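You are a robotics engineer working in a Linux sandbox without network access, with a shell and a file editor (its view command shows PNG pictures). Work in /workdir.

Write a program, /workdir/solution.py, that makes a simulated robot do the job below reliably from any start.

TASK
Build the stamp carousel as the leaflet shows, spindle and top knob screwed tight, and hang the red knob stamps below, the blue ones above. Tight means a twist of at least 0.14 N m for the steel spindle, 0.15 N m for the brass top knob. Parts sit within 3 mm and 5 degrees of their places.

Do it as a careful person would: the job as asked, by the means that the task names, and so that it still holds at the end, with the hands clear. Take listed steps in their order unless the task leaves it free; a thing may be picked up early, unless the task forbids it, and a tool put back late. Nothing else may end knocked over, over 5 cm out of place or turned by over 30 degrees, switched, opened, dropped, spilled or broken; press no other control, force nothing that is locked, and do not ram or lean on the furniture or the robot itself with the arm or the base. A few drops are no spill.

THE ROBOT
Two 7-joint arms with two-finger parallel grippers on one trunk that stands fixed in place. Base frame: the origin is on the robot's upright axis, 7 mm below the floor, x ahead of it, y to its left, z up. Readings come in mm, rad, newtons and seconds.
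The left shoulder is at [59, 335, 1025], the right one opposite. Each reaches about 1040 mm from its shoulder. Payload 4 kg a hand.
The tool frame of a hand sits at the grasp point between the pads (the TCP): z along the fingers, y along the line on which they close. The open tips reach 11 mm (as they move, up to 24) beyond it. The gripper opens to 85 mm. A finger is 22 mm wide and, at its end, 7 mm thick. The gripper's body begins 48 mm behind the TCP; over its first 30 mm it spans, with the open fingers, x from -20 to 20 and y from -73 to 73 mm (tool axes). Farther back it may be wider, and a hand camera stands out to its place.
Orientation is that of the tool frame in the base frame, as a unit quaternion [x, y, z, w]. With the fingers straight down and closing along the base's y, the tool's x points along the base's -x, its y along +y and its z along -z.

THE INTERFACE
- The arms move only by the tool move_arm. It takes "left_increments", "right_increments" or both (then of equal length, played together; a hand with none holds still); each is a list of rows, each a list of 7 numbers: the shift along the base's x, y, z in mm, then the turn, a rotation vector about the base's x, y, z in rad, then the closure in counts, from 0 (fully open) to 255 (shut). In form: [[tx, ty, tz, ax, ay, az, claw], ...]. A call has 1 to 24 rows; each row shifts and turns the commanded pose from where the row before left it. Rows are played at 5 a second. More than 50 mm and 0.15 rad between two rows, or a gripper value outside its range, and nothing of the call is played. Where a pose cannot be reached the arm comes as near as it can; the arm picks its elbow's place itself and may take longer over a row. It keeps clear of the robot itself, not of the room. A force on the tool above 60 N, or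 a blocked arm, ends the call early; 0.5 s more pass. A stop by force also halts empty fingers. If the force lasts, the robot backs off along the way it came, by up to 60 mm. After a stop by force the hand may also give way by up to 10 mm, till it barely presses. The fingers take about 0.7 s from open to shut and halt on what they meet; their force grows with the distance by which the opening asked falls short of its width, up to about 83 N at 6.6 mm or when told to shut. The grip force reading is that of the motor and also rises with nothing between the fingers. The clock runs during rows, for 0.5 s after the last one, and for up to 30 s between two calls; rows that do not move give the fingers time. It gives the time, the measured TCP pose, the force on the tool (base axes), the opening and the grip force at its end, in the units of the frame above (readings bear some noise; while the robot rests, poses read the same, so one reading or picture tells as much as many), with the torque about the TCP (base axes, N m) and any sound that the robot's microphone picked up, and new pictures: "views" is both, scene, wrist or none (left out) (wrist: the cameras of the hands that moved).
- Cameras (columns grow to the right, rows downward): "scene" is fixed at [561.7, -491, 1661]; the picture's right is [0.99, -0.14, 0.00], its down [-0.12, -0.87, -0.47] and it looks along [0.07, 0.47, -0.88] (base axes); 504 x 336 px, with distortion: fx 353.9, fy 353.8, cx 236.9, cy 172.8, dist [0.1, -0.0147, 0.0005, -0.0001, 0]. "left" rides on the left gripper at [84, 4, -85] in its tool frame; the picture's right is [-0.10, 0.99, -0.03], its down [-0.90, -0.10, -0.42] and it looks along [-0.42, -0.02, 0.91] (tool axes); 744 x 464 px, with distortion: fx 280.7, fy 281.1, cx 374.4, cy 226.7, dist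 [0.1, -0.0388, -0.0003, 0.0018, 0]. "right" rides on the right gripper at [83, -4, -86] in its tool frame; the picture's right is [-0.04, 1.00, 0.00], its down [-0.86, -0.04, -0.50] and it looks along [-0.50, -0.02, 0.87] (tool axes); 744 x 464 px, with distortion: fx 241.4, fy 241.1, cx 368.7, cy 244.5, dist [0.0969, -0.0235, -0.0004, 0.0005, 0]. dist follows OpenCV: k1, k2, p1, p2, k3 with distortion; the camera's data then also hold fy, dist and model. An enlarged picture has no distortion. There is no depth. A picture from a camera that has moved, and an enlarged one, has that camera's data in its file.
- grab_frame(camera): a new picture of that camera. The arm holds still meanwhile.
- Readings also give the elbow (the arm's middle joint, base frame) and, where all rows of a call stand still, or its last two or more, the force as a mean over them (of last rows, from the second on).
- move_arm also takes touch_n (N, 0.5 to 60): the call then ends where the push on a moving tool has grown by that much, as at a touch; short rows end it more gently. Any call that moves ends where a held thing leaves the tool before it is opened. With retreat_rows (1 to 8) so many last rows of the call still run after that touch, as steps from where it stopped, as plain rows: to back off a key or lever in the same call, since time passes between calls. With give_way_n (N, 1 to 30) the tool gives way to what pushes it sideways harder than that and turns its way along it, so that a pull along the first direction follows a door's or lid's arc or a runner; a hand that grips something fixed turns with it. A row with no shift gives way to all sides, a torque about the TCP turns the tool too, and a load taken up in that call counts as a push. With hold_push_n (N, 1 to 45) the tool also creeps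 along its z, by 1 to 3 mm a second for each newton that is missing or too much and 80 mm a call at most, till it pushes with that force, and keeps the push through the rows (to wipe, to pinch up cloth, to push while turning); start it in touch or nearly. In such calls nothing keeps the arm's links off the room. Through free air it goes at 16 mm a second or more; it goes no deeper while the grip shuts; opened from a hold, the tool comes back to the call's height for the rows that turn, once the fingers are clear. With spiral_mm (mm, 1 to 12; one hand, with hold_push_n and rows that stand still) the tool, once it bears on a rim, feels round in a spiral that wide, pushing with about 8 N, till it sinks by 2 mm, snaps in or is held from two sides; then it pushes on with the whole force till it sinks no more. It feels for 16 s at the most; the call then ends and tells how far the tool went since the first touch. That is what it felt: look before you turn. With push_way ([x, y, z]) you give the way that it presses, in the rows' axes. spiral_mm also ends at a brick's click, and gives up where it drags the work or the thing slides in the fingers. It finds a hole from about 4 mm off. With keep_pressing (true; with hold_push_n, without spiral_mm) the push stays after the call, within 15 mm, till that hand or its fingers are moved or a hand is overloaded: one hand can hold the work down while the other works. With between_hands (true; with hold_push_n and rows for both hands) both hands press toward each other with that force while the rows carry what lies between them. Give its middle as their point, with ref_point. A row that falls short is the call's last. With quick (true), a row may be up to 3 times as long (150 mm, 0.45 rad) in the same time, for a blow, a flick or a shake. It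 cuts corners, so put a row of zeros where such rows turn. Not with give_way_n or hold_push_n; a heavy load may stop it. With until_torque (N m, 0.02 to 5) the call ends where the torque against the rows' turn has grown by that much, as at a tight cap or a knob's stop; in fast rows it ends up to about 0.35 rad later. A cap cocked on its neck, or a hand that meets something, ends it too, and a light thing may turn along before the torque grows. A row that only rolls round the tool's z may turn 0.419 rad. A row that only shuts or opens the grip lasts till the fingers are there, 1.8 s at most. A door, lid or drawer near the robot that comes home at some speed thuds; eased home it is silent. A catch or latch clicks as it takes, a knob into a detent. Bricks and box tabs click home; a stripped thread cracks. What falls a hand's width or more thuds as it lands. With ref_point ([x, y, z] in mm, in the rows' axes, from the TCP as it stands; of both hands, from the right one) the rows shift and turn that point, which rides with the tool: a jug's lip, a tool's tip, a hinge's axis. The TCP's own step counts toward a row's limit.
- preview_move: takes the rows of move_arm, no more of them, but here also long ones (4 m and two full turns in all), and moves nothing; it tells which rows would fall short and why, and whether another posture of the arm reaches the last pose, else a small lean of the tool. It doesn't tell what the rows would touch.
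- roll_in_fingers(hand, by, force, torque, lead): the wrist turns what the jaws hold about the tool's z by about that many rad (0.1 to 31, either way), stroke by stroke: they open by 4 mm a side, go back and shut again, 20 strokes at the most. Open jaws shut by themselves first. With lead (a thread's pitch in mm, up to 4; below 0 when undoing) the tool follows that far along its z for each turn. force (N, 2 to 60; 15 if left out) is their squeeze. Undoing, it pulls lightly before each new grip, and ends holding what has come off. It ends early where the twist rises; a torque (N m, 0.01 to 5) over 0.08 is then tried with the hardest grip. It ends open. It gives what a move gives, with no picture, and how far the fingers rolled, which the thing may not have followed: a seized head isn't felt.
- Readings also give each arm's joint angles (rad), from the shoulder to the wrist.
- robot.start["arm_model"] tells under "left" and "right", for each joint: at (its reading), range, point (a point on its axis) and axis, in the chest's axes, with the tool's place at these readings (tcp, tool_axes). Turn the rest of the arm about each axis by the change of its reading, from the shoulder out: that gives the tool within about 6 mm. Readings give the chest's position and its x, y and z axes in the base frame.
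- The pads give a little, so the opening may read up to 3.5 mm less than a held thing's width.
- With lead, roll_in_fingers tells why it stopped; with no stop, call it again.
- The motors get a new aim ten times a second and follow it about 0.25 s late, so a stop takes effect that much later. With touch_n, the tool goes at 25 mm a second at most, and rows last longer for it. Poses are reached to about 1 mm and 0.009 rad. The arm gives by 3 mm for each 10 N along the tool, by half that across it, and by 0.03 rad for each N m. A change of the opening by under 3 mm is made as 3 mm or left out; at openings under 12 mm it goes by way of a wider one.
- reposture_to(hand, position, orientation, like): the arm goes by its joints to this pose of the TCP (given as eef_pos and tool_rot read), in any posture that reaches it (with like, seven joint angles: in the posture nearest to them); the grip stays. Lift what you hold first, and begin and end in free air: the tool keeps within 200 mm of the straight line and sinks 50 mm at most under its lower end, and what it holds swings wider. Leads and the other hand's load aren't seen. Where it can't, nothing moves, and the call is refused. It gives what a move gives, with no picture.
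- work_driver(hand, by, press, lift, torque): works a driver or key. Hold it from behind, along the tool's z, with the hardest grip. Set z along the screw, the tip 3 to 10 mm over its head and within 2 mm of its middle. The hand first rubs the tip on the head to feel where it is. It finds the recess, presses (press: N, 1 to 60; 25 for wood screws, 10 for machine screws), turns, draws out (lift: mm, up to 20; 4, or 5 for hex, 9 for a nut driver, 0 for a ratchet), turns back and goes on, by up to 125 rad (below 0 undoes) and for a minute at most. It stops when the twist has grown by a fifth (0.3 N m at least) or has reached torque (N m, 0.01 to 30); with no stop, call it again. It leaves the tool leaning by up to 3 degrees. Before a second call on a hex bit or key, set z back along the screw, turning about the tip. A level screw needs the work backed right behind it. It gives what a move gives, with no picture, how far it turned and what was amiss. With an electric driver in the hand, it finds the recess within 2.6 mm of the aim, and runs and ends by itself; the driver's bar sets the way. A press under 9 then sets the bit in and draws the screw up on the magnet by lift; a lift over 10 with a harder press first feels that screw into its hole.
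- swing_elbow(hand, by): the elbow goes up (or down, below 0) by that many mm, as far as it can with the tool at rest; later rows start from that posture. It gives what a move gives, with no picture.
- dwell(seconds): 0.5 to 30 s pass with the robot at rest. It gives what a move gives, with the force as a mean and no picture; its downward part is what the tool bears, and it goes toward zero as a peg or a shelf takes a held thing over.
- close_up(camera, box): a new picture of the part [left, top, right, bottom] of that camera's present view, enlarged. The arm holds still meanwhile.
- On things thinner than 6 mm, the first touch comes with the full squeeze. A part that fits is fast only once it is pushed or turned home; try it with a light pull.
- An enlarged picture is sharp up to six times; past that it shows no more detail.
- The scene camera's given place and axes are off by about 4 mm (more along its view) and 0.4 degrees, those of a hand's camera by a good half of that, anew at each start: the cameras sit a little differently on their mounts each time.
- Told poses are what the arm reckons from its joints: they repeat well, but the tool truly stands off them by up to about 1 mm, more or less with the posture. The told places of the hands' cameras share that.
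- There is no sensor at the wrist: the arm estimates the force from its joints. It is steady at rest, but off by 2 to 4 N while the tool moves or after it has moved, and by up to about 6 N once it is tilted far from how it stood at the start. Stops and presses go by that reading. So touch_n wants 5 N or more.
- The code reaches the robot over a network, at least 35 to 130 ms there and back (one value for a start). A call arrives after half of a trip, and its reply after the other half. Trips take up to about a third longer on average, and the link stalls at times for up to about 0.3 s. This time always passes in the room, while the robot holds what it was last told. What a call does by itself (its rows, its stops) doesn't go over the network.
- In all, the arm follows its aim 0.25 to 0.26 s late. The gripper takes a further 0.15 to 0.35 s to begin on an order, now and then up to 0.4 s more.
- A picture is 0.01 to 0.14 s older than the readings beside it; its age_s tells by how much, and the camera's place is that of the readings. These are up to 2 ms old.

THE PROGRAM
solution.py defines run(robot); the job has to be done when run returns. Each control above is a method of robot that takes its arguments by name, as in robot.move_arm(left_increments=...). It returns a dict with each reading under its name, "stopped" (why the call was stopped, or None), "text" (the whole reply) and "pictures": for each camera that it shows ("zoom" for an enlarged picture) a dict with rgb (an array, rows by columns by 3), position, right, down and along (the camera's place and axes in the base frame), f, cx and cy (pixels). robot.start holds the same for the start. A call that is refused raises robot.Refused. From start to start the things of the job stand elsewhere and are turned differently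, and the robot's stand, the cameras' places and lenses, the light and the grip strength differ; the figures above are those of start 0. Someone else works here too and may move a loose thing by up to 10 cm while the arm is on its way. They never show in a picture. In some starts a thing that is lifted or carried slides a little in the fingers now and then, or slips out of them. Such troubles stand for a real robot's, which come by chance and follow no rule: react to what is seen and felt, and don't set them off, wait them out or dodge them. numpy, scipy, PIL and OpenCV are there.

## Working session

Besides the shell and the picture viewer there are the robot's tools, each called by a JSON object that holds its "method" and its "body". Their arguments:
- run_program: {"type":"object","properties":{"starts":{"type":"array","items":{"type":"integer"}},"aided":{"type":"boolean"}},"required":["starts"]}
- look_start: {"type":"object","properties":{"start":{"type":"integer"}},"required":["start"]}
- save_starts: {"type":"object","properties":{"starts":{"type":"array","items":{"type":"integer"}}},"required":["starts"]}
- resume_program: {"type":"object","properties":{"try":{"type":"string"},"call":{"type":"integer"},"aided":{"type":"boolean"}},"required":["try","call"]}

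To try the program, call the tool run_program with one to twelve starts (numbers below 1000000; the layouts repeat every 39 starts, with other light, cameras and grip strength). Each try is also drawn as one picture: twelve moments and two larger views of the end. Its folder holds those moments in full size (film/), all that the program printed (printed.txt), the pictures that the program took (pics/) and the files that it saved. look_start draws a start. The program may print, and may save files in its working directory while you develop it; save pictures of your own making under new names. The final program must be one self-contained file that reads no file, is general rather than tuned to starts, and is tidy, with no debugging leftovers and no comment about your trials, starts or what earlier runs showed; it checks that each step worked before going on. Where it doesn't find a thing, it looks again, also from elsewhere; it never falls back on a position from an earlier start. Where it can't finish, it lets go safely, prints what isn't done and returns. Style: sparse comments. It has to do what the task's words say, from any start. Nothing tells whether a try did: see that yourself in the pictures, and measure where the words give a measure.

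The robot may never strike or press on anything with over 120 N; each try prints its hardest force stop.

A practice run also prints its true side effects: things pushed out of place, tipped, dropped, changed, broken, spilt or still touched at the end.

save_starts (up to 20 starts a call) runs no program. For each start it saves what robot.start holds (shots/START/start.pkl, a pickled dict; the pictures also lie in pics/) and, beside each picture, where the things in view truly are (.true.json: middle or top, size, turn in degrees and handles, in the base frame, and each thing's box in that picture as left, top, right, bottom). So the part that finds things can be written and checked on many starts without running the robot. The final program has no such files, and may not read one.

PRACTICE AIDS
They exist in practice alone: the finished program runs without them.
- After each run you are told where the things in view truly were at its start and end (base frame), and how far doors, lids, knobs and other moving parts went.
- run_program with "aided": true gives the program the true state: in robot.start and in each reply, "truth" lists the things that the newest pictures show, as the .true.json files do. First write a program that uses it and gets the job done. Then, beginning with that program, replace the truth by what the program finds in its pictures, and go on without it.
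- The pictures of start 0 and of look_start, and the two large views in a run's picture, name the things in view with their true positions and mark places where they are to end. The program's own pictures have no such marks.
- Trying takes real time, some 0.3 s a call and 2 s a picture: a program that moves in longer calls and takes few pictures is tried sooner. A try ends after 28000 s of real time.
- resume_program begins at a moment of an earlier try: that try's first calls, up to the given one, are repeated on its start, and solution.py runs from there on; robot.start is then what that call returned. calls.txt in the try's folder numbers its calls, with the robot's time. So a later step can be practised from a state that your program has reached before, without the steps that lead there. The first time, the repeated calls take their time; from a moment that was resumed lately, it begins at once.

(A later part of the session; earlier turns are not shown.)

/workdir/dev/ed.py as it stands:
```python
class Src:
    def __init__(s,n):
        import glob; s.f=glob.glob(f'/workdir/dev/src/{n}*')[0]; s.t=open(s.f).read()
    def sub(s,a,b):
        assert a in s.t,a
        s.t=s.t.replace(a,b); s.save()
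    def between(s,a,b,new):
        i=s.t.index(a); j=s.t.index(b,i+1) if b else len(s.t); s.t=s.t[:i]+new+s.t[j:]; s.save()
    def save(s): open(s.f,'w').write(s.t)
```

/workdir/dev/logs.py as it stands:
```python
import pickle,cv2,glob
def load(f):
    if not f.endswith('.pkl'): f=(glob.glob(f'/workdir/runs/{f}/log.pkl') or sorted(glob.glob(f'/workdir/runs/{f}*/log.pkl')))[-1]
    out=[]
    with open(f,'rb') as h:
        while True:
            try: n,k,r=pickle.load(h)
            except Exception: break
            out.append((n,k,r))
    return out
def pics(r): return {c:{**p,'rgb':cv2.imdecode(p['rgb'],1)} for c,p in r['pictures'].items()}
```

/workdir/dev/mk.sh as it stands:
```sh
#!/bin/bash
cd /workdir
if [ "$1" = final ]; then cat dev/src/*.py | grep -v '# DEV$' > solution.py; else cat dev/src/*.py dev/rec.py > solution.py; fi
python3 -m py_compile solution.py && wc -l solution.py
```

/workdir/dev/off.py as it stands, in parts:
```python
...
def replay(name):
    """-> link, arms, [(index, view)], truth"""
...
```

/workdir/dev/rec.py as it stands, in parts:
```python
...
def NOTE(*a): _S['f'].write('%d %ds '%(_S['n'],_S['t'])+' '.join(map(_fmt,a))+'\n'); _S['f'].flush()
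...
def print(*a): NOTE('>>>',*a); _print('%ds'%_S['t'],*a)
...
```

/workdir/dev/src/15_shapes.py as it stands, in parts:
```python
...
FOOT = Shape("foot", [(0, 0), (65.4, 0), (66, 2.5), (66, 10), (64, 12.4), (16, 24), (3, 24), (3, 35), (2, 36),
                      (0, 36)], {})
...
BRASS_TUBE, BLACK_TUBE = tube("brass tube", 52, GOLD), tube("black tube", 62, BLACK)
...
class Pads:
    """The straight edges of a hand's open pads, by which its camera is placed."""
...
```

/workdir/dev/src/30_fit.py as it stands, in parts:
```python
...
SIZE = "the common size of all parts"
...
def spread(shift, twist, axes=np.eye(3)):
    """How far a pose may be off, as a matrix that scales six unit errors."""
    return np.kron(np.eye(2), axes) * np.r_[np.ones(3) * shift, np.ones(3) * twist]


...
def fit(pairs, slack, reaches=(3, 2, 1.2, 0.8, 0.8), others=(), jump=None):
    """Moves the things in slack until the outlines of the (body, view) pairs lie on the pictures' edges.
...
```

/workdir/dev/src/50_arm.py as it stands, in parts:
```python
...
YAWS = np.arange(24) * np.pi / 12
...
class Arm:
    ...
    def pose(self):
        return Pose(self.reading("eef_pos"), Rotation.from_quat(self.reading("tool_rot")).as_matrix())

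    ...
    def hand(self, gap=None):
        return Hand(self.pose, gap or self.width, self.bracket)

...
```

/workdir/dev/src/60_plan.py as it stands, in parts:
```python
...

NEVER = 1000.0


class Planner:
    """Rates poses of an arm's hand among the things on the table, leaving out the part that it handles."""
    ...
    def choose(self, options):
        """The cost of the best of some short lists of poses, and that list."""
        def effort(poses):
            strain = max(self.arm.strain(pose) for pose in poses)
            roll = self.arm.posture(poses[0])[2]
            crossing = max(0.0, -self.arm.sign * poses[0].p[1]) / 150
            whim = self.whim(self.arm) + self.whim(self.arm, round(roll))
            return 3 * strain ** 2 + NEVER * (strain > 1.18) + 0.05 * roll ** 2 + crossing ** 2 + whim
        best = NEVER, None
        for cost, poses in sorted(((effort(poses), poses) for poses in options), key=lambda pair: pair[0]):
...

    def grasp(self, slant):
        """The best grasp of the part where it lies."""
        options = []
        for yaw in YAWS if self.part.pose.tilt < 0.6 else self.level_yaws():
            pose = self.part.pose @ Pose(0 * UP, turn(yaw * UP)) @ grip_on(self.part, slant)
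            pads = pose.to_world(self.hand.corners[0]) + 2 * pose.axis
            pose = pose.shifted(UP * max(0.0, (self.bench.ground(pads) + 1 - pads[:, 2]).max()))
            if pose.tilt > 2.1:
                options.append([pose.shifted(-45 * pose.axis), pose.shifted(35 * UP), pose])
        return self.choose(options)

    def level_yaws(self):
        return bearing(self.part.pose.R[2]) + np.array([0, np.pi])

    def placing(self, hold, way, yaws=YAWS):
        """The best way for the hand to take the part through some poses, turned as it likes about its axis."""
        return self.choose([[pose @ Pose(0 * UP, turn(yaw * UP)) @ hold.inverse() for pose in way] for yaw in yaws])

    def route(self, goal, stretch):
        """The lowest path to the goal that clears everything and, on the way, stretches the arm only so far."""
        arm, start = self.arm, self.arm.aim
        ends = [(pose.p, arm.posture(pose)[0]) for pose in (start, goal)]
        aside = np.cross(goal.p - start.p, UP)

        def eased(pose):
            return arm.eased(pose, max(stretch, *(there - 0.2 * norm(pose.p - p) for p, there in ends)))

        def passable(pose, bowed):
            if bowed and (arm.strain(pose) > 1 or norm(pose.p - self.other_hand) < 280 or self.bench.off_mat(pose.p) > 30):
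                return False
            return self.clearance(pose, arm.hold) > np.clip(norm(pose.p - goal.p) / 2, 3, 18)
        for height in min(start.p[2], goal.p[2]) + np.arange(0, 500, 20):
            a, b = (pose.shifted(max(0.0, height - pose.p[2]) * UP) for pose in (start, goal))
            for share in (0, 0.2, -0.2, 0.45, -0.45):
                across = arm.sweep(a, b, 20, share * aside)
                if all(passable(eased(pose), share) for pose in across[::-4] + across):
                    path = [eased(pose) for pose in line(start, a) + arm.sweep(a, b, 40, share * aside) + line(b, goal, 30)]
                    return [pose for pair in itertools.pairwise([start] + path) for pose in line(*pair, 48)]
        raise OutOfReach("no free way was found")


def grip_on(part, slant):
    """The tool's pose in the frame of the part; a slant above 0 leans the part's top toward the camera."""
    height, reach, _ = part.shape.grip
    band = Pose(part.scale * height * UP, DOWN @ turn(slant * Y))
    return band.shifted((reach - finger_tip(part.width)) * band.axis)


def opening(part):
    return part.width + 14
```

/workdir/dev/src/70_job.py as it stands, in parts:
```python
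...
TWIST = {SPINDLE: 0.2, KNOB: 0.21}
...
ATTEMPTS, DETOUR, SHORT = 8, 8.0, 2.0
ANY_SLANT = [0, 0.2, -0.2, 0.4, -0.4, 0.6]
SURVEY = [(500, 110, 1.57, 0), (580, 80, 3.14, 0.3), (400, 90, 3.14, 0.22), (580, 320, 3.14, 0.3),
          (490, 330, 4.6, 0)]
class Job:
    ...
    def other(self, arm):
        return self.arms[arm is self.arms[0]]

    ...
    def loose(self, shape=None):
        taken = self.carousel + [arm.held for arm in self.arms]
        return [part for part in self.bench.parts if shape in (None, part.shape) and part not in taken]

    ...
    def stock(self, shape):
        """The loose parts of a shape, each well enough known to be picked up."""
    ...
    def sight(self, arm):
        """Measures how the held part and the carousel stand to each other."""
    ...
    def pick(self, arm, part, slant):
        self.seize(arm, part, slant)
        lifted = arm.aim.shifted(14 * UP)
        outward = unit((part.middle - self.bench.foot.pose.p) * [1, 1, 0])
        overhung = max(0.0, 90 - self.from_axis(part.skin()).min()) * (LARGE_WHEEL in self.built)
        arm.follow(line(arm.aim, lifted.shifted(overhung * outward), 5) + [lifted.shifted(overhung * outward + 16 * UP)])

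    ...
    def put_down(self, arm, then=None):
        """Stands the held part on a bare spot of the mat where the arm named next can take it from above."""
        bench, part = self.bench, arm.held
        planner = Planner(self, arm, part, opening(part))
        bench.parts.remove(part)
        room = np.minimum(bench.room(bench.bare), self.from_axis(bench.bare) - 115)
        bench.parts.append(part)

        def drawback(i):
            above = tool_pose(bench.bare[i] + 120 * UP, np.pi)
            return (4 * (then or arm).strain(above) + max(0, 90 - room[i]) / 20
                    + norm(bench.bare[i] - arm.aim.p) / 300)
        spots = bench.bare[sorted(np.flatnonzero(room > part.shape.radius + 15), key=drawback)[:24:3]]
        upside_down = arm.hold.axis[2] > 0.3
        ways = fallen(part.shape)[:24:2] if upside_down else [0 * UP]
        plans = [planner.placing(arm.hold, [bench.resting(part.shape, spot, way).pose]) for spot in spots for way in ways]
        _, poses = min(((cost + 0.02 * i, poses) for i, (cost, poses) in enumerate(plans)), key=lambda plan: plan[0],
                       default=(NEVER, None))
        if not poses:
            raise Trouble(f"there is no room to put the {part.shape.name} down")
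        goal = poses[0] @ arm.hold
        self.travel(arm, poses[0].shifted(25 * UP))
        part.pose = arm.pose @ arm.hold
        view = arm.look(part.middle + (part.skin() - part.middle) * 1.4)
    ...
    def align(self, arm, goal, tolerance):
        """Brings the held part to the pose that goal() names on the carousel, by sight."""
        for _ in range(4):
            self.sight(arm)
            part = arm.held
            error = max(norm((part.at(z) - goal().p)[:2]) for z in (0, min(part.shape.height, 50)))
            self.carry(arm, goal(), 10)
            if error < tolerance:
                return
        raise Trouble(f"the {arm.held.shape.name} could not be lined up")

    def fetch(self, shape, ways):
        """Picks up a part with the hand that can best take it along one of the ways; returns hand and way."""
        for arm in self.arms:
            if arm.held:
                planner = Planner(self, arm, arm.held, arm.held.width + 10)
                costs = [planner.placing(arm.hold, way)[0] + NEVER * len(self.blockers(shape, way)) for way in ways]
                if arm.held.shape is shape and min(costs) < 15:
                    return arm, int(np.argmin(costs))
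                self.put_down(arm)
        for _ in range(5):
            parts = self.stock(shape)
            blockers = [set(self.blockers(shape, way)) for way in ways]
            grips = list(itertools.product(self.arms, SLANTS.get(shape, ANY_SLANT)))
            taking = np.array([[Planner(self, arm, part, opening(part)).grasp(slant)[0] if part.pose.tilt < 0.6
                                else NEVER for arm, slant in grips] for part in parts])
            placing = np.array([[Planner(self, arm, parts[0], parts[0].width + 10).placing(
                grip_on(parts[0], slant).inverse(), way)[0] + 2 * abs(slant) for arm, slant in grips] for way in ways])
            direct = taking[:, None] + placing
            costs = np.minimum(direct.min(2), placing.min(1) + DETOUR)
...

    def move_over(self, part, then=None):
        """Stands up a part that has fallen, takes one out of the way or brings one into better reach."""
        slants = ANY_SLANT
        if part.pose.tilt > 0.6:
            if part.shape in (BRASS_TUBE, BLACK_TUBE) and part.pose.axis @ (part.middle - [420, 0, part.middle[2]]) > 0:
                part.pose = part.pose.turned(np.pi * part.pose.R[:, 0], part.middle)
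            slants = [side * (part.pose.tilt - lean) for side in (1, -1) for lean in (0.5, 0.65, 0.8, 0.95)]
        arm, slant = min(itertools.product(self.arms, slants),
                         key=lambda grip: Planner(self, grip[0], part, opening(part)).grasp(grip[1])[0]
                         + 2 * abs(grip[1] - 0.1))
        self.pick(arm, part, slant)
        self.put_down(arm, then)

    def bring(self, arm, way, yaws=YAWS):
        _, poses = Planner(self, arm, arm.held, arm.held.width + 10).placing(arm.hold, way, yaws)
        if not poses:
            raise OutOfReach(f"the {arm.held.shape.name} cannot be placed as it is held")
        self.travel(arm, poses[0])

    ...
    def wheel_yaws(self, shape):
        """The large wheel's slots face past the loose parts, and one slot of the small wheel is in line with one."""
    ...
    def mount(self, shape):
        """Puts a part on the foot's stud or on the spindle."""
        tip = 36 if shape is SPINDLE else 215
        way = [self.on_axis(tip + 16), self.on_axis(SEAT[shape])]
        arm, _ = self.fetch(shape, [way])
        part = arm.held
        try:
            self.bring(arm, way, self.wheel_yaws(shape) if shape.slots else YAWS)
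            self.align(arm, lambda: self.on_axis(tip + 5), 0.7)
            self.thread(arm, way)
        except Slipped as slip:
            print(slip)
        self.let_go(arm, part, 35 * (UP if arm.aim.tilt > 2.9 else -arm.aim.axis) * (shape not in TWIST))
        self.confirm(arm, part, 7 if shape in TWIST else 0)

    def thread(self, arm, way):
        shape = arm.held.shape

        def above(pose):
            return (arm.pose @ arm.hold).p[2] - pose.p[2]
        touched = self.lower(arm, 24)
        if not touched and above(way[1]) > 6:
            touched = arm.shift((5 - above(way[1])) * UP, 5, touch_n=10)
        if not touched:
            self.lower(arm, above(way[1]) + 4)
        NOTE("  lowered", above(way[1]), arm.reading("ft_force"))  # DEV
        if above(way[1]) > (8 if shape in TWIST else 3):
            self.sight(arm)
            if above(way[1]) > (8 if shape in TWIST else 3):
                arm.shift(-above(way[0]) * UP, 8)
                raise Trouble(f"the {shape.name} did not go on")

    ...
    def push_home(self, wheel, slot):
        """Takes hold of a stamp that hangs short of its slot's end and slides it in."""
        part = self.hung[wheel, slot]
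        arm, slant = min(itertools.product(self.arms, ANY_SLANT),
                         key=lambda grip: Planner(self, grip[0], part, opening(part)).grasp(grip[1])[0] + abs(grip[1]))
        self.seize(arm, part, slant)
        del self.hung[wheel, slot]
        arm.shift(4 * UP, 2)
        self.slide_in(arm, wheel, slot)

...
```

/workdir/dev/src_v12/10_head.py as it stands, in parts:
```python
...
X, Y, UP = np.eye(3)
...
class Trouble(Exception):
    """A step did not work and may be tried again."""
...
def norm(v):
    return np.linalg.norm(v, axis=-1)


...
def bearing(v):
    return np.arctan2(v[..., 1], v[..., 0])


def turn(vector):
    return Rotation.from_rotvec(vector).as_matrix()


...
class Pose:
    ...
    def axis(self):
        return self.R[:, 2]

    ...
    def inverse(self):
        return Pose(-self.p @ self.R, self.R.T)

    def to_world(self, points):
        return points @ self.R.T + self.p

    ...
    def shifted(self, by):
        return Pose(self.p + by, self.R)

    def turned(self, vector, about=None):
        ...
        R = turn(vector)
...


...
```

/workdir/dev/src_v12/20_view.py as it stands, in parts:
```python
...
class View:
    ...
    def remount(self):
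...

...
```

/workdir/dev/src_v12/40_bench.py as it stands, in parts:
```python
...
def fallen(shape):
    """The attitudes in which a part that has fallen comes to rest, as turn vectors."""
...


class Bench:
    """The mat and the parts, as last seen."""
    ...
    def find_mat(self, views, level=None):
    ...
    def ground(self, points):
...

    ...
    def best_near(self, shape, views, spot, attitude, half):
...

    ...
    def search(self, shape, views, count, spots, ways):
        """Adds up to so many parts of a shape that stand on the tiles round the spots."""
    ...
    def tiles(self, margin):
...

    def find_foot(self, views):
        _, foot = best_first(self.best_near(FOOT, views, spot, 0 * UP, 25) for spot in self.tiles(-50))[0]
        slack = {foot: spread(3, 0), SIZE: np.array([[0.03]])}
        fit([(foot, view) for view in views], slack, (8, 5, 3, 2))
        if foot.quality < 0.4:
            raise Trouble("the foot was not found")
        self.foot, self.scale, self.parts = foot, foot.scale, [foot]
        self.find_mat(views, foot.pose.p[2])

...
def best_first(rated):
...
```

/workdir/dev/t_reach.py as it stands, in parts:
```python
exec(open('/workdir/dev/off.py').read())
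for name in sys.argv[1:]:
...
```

```bash
cd /workdir; awk '$1<130' runs/013_start0/notes.txt | grep -v cand | cut -c1-150 | sed -n '1,2p;24,60p'; echo; awk '$1>66 && $1<150' runs/013_start12/notes.txt | grep -v cand | cut -c1-150; echo; grep -i "black" runs/013_start14/notes.txt | head -12 | cut -c1-150
```

```text
32 51s >>> Trying again: the foot was not found.
62 98s survey 0.925 [629.6 50.0 754.2] [639.4 5.8 754.8] ([3.6 0.4 -1.6] [2.0 -1.8 -2.2]) ()
108 344s   sight 0.65 [0.2 -0.0 -0.4] 0.279
111 345s   watch [-0.2 -0.2 -0.1] [0.9 -1.6 -2.1] (0.76 0.65) ()
111 345s   sight 0.643 [0.5 -0.1 0.2] 0.309
116 361s      ! move_arm stopped in row 7 (right hand): the force on the tool changed by as muc
117 362s   lowered 3.1 [1.4 -2.3 -2.6]
119 362s   watch [-0.1 -0.0 -1.0] [1.1 -1.7 -2.2] (0.73 0.72) ()
119 362s   sight 0.71 [-0.8 0.1 -0.5] 0.642
120 367s >>> Trying again: the brass tube did not go on.
124 372s   watch [0.0 0.2 0.8] [0.5 -0.1 -0.4] (0.76 0.62) ()
124 372s   sight 0.637 [0.3 0.3 0.3] 0.59
129 388s      ! move_arm stopped in row 10 (right hand): the force on the tool changed by as mu

72 291s   watch [-0.2 -0.4 0.3] [1.5 0.6 -0.5] (0.84 0.82) ()
72 291s   sight 0.8 [2.7 0.2 1.2] 3.2
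75 293s   watch [-0.0 0.2 -0.2] [1.5 0.4 -0.0] (0.83 0.8) ()
75 293s   sight 0.801 [0.2 -0.0 0.3] 0.305
78 294s   watch [0.2 -0.3 -0.2] [1.6 0.4 -0.2] (0.83 0.81) ()
78 294s   sight 0.808 [0.1 0.1 -0.1] 0.292
81 295s   watch [0.1 0.3 0.2] [1.4 0.2 -0.6] (0.83 0.82) ()
81 295s   sight 0.79 [-0.3 0.1 -0.3] 0.23
82 297s >>> Trying again: the brass tube could not be lined up.
87 304s   watch [0.3 0.1 -0.2] [1.4 0.5 -0.6] (0.82 0.77) ()
87 304s   sight 0.706 [0.2 -0.2 -0.0] 0.222
90 305s   watch [-0.3 -0.2 0.0] [1.1 0.6 -0.7] (0.81 0.75) ()
90 305s   sight 0.716 [-0.4 -0.1 -0.1] 0.352
93 307s   watch [0.1 0.3 -0.1] [1.3 0.3 -0.3] (0.81 0.75) ()
93 307s   sight 0.683 [0.2 -0.1 0.2] 0.381
98 322s      ! move_arm stopped in row 6 (left hand): the force on the tool changed by as much
99 323s   lowered 0.478 [-1.5 1.6 0.3]
103 326s   watch [-0.4 0.2 -0.1] [1.2 0.4 -0.1] (0.75 0.71) ()
103 326s   confirm brass tube [0.0 0.1 0.0] 0.808
103 326s fetch large wheel 0.133 2.7 2.9
107 333s pick large wheel left 0.46 [615.9 273.6 772.8] [-0.4 -1.1 0.2] 0.838
110 339s      ! move_arm stopped in row 4 (left hand): the held thing left the tool; the comman
110 339s >>> Trying again: the part left the fingers.
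136 389s again [0.0 0.0 0.0] ()
136 389s fetch large wheel 1.1 3.6 4.8
139 402s pick large wheel left 0.46 [616.7 272.2 772.7] [-0.2 -0.6 0.4] 0.854
146 412s   watch [0.0 0.0 0.0] [1.5 0.5 -0.8] (0.69 0.82 0.78) ()
146 412s   sight 0.781 [0.2 -0.0 0.7] 0.243
149 413s   watch [0.0 0.0 0.0] [1.7 0.6 -1.0] (0.69 0.79 0.78) ()
149 413s   sight 0.781 [0.0 -0.1 0.2] 0.284

32 51s       cand black tube 0.605 0.56 [595.2 -23.7 754.6] 90.8
32 51s       cand black tube 0.49 0.447 [214.2 -28.6 757.7] 92.4
32 51s       cand black tube 0.486 0.414 [202.1 -326.0 754.5] 92.4
32 51s       cand black tube 0.474 0.407 [200.4 -378.4 754.3] 91.7
32 51s       cand black tube 0.471 0.43 [203.3 -281.3 754.3] 92.4
273 603s inspect black tube 0.675 [594.6 -25.3 764.2] 101.0
273 603s fetch black tube 1000.0 1.4 9.4
275 609s >>> Trying again: there is no room to grasp the black tube.
275 609s fetch black tube 1000.0 2.0 10.0
275 609s >>> Trying again: there is no room to grasp the black tube.
275 609s fetch black tube 1000.0 2.7 10.7
275 609s >>> Trying again: there is no room to grasp the black tube.
```

```bash
cd /workdir && python3 - <<'EOF'
import cv2,numpy as np
a=cv2.imread('/workdir/runs/013_start14/s0273_inspect.jpg'); a=cv2.resize(a,None,fx=.6,fy=.6,interpolation=cv2.INTER_AREA)
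import glob
b=cv2.imread(sorted(glob.glob('/workdir/runs/013_start14/film/*'))[-1]); print(b.shape)
b=cv2.resize(b,None,fx=500/b.shape[0],fy=500/b.shape[0],interpolation=cv2.INTER_AREA)
b=cv2.copyMakeBorder(b,0,0,0,max(0,a.shape[1]-b.shape[1]),0)[:,:a.shape[1]]
cv2.imwrite('/workdir/my/a.png',np.vstack([a,b]))
EOF
cat > /tmp/f.py <<'EOF'
exec(open('/workdir/dev/off.py').read())
link,arms,views,T=replay('013_start0')
for lo,hi in((0,32),(33,62)):
  vs=[v for v in views if lo<=v.i<=hi]; sv=[v for v in vs if not v.zoom]; pv=[v for v in vs if v.zoom]
  for arm in arms.values():
    arm.mount=np.zeros(6)
    fit([(Pads(view), view) for view in pv if view.arm is arm],{arm: spread([1.8, 1.8, 4], 0, arm.bracket.R)}, (4, 2, 1, 0.8), jump=arm); print(arm.mount)
  for v in sv: v.remount()
  b=Bench(); b.find_mat(sv); print(b.mat.p,b.half)
  G=best_first(b.best_near(FOOT, sv, spot, 0 * UP, 25) for spot in b.tiles(-50))
  for sc,foot in G[:3]:
    p0=foot.pose.p.copy(); fit([(foot, view) for view in sv], {foot: spread(3, 0), SIZE: np.array([[0.03]])}, (8, 5, 3, 2)); print(sc,p0,foot.pose.p,foot.scale,foot.quality)
EOF
python3 /tmp/f.py
```

```text
(400, 640, 3)
[ 3.53  0.35 -1.46  0.    0.    0.  ]
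[ 1.39 -1.48 -2.7   0.    0.    0.  ]
[629.26  49.64 760.  ] [143.45 316.51]
0.333373385948586 [684.94 300.41 760.  ] [689.4  302.06 755.74] 1.0097512997193618 0.3435448214059096
0.3330549402450382 [642.57   8.94 760.  ] [640.39   6.67 755.98] 0.9236092000242655 0.64048723752629
0.3254585140243624 [645.54   4.24 760.  ] [643.69   4.85 758.18] 0.9281969760053335 0.4138996787517448
[ 3.71  0.46 -1.82  0.    0.    0.  ]
[ 1.61 -1.41 -2.4   0.    0.    0.  ]
[628.79  48.73 760.  ] [143.71 316.96]
0.34982681142415584 [641.89   7.56 760.  ] [640.29   6.27 756.12] 0.9242293341216602 0.6670832529512276
0.33092498920206204 [684.2  301.53 760.  ] [687.71 301.81 757.74] 0.9887043022461184 0.3070455176030772
0.3222810983594663 [642.37   5.36 760.  ] [640.29   6.25 756.13] 0.9242756203736182 0.6672157673939991
```

View /workdir/my/a.png

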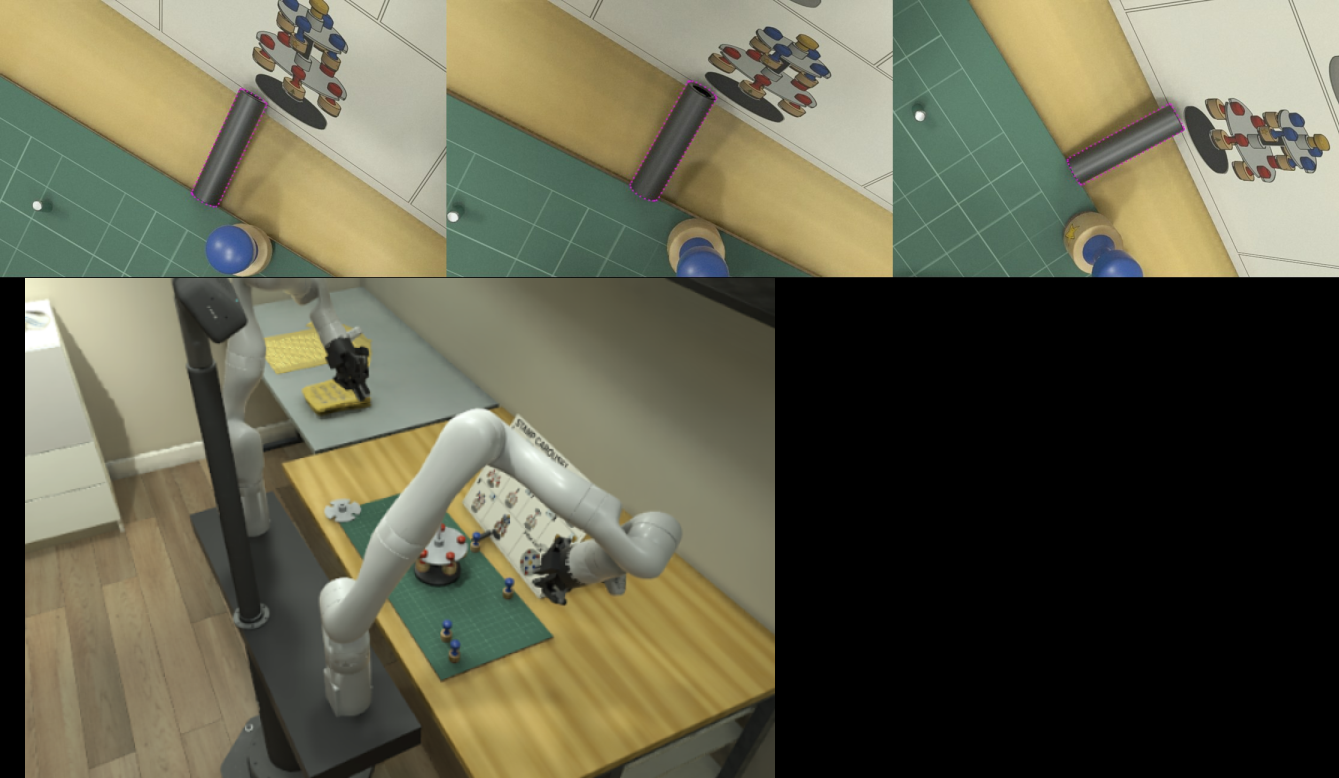

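```bash
cd /workdir && cat > /tmp/e3.py <<'EOF'
import sys; sys.path.insert(0,'/workdir/dev')
from ed import Src
s=Src('40')
s.between('    def find_foot','        if foot.quality < 0.4','''    def find_foot(self, views):
        guesses = best_first(self.best_near(FOOT, views, spot, 0 * UP, 25) for spot in self.tiles(-50))[:6]
        for _, foot in guesses:
            fit([(foot, view) for view in views], {foot: spread(3, 0), SIZE: np.array([[0.03]])}, (8, 5, 3, 2),
                jump=foot)
        foot = max((foot for _, foot in guesses), key=lambda foot: foot.quality)
''')
s=Src('60')
s.sub('''            return 3 * strain ** 2 + NEVER * (strain > 1.18) + 0.05 * roll ** 2 + crossing ** 2 + whim
''','''            barred = strain > 1.18 or poses[0].tilt < np.pi - STEEPEST
            return 3 * strain ** 2 + 0.05 * roll ** 2 + crossing ** 2 + whim + NEVER * barred
''')
s.sub('NEVER = 1000.0\n','NEVER = 1000.0\nSTEEPEST = 1.15\n')
s.between('    def grasp(self','    def route(','''    def grasp(self, slant):
        """The best grasp of the part where it lies."""
        options, grip = [], grip_on(self.part, slant)
        for yaw in level_yaws(self.part.pose, grip.inverse()):
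            pose = self.part.pose @ Pose(0 * UP, turn(yaw * UP)) @ grip
            pads = pose.to_world(self.hand.corners[0]) + 2 * pose.axis
            pose = pose.shifted(UP * max(0.0, (self.bench.ground(pads) + 1 - pads[:, 2]).max()))
            options.append([pose.shifted(-45 * pose.axis), pose.shifted(35 * UP), pose])
        return self.choose(options)

    def placing(self, hold, way, yaws=None):
        """The best way for the hand to take the part through some poses, turned as it likes about its axis."""
        yaws = level_yaws(way[0], hold) if yaws is None else yaws
        return self.choose([[pose @ Pose(0 * UP, turn(yaw * UP)) @ hold.inverse() for pose in way] for yaw in yaws])

''')
s.sub('''def grip_on(part, slant):''','''def level_yaws(pose, hold):
    """The turns of a hand round a part's axis at which its two fingers are equally high."""
    if np.sin(pose.tilt) < 0.56:
        return YAWS
    return bearing(pose.R[2]) - bearing(hold.R[1]) + np.array([1, -1]) * np.pi / 2


def grip_on(part, slant):''')
s=Src('70')
s.sub('''        upside_down = arm.hold.axis[2] > 0.3
        ways = fallen(part.shape)[:24:2] if upside_down else [0 * UP]
''','''        ways = [0 * UP] if arm.hold.tilt > np.pi - STEEPEST else fallen(part.shape)[:24:2]
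''')
s.sub('''"""Stands the held part on a bare spot of the mat where the arm named next can take it from above."""''',
'''"""Puts the held part on a bare spot of the mat, upright if the grip allows, in easy reach of the next arm."""''')
s.between('    def move_over(self','    def bring(','''    def best_grip(self, part):
        """Cost, arm and slant of the best grasp of a part that is only to be moved; a tube may be taken by either end."""
        poses, grips = [part.pose], []
        if part.shape in (BRASS_TUBE, BLACK_TUBE) and part.pose.tilt > 0.6:
            poses.append(part.pose.turned(np.pi * part.pose.R[:, 0], part.middle))
        for part.pose, arm in itertools.product(poses, self.arms):
            planner, tilt = Planner(self, arm, part, opening(part)), part.pose.tilt
            for slant in ANY_SLANT if tilt < 0.6 else np.outer([1, -1], tilt - LEANS).ravel():
                cost = planner.grasp(slant)[0] + 2 * abs(slant - 0.1) + DETOUR * (abs(slant) > STEEPEST - 0.06)
                grips.append((cost, arm, slant, part.pose))
        *grip, part.pose = min(grips, key=lambda grip: grip[0])
        return grip

    def move_over(self, part, then=None):
        """Stands up a fallen part, takes one out of the way or into better reach; or else one that hems it in."""
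        for near in sorted(self.loose(), key=lambda other: norm(other.middle - part.middle))[:3]:
            cost, arm, slant = self.best_grip(near)
            NOTE("move over", near.shape.name, cost, slant)  # DEV
            if cost < NEVER and norm(near.middle - part.middle) < 140:
                self.pick(arm, near, slant)
                return self.put_down(arm, then)
        raise Trouble(f"there is no room to grasp the {part.shape.name}")

''')
s.sub("def bring(self, arm, way, yaws=YAWS):","def bring(self, arm, way, yaws=None):")
s.sub("self.wheel_yaws(shape) if shape.slots else YAWS)","self.wheel_yaws(shape) if shape.slots else None)")
s.sub('''        arm, slant = min(itertools.product(self.arms, ANY_SLANT),
                         key=lambda grip: Planner(self, grip[0], part, opening(part)).grasp(grip[1])[0] + abs(grip[1]))
''','''        _, arm, slant = self.best_grip(part)
''')
s.sub("ANY_SLANT = [0, 0.2, -0.2, 0.4, -0.4, 0.6]\n","ANY_SLANT = [0, 0.2, -0.2, 0.4, -0.4, 0.6, -0.6]\nLEANS = np.array([-0.5, -0.25, 0, 0.25, 0.5, 0.65, 0.8, 0.95])\n")
s.sub('''        for _ in range(4):
            self.sight(arm)
''','''        for leeway in (0, 0.1, 0.3, 0.5, 0.7):
            self.sight(arm)
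''')
s.sub("if error < tolerance:","if error < tolerance + leeway:")
s.sub("(8 if shape in TWIST else 3)","8")
s.sub("        for _ in range(5):\n            parts = self.stock(shape)","        for _ in range(6):\n            parts = self.stock(shape)")
EOF
python3 /tmp/e3.py; dev/mk.sh; cat > dev/t_slip.py <<'EOF'
import sys,re
for name in sys.argv[1:]:
    L=[l for l in open(f'/workdir/runs/{name}/notes.txt') if 'cand' not in l]
    for i,l in enumerate(L):
        if 'left the tool' in l or 'no longer in' in l:
            j=max(k for k in range(i) if ' pick ' in L[k])
            print(name,L[j].strip()[:70],'|',l.strip()[:45],'| sights',sum(' sight' in x for x in L[j:i]),'|',[x.strip()[:70] for x in L[i:] if re.search('inspect| pick ',x)][:1])
EOF
python3 dev/t_slip.py 011_start1 012_start1 012_start12 013_start12; grep -h -B1 -A1 "put down" runs/013_start1[27]/notes.txt | cut -c1-120
```

```text
1795 solution.py
012_start1 66 300s pick brass tube left 0.46 [358.6 270.1 799.3] [-1.3 -1.4 -0.0] | 69 305s      ! move_arm stopped in row 4 (lef | sights 0 | ['105 374s inspect brass tube 0.627 [357.1 270.5 777.1] 0.675']
012_start1 216 557s pick red stamp right 0 [367.3 -135.4 804.9] [-0.1 -0.5 0.2] 0 | 221 565s      ! move_arm stopped in row 3 (ri | sights 0 | ['250 629s pick red stamp right 0 [374.2 -201.1 805.1] [0.0 -0.7 0.2] 0.']
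012_start12 95 317s pick large wheel left 0.46 [615.7 273.5 772.8] [0.1 -0.8 -0.1] | 100 325s      ! move_arm stopped in row 10 (l | sights 0 | ['132 390s pick large wheel left 0.46 [598.4 258.6 772.9] [-0.2 -0.6 0.0']
013_start12 107 333s pick large wheel left 0.46 [615.9 273.6 772.8] [-0.4 -1.1 0.2 | 110 339s      ! move_arm stopped in row 4 (le | sights 0 | ['139 402s pick large wheel left 0.46 [616.7 272.2 772.7] [-0.2 -0.6 0.4']
470 1067s pick blue stamp right 0.975 [494.1 -362.1 760.7] [-1.0 -2.1 -0.3] 0.853
477 1081s put down blue stamp [528.0 -76.0 756.2] 0.805
479 1085s      ! move_arm stopped in row 10 (right hand): the force on the tool changed by as mu
--
230 518s pick blue stamp right 0 [443.9 -26.3 791.7] [0.4 0.7 -0.0] 0.797
236 526s put down blue stamp [448.0 -180.0 739.9] 0.411
238 530s      ! move_arm stopped in row 11 (right hand): the force on the tool changed by as mu
--
333 680s pick knob left 0.586 [337.4 -186.6 744.1] [-0.0 -0.8 0.2] 0.749
339 691s put down knob [408.0 152.0 739.9] 0.749
341 695s      ! move_arm stopped in row 13 (left hand): the force on the tool changed by as muc
```

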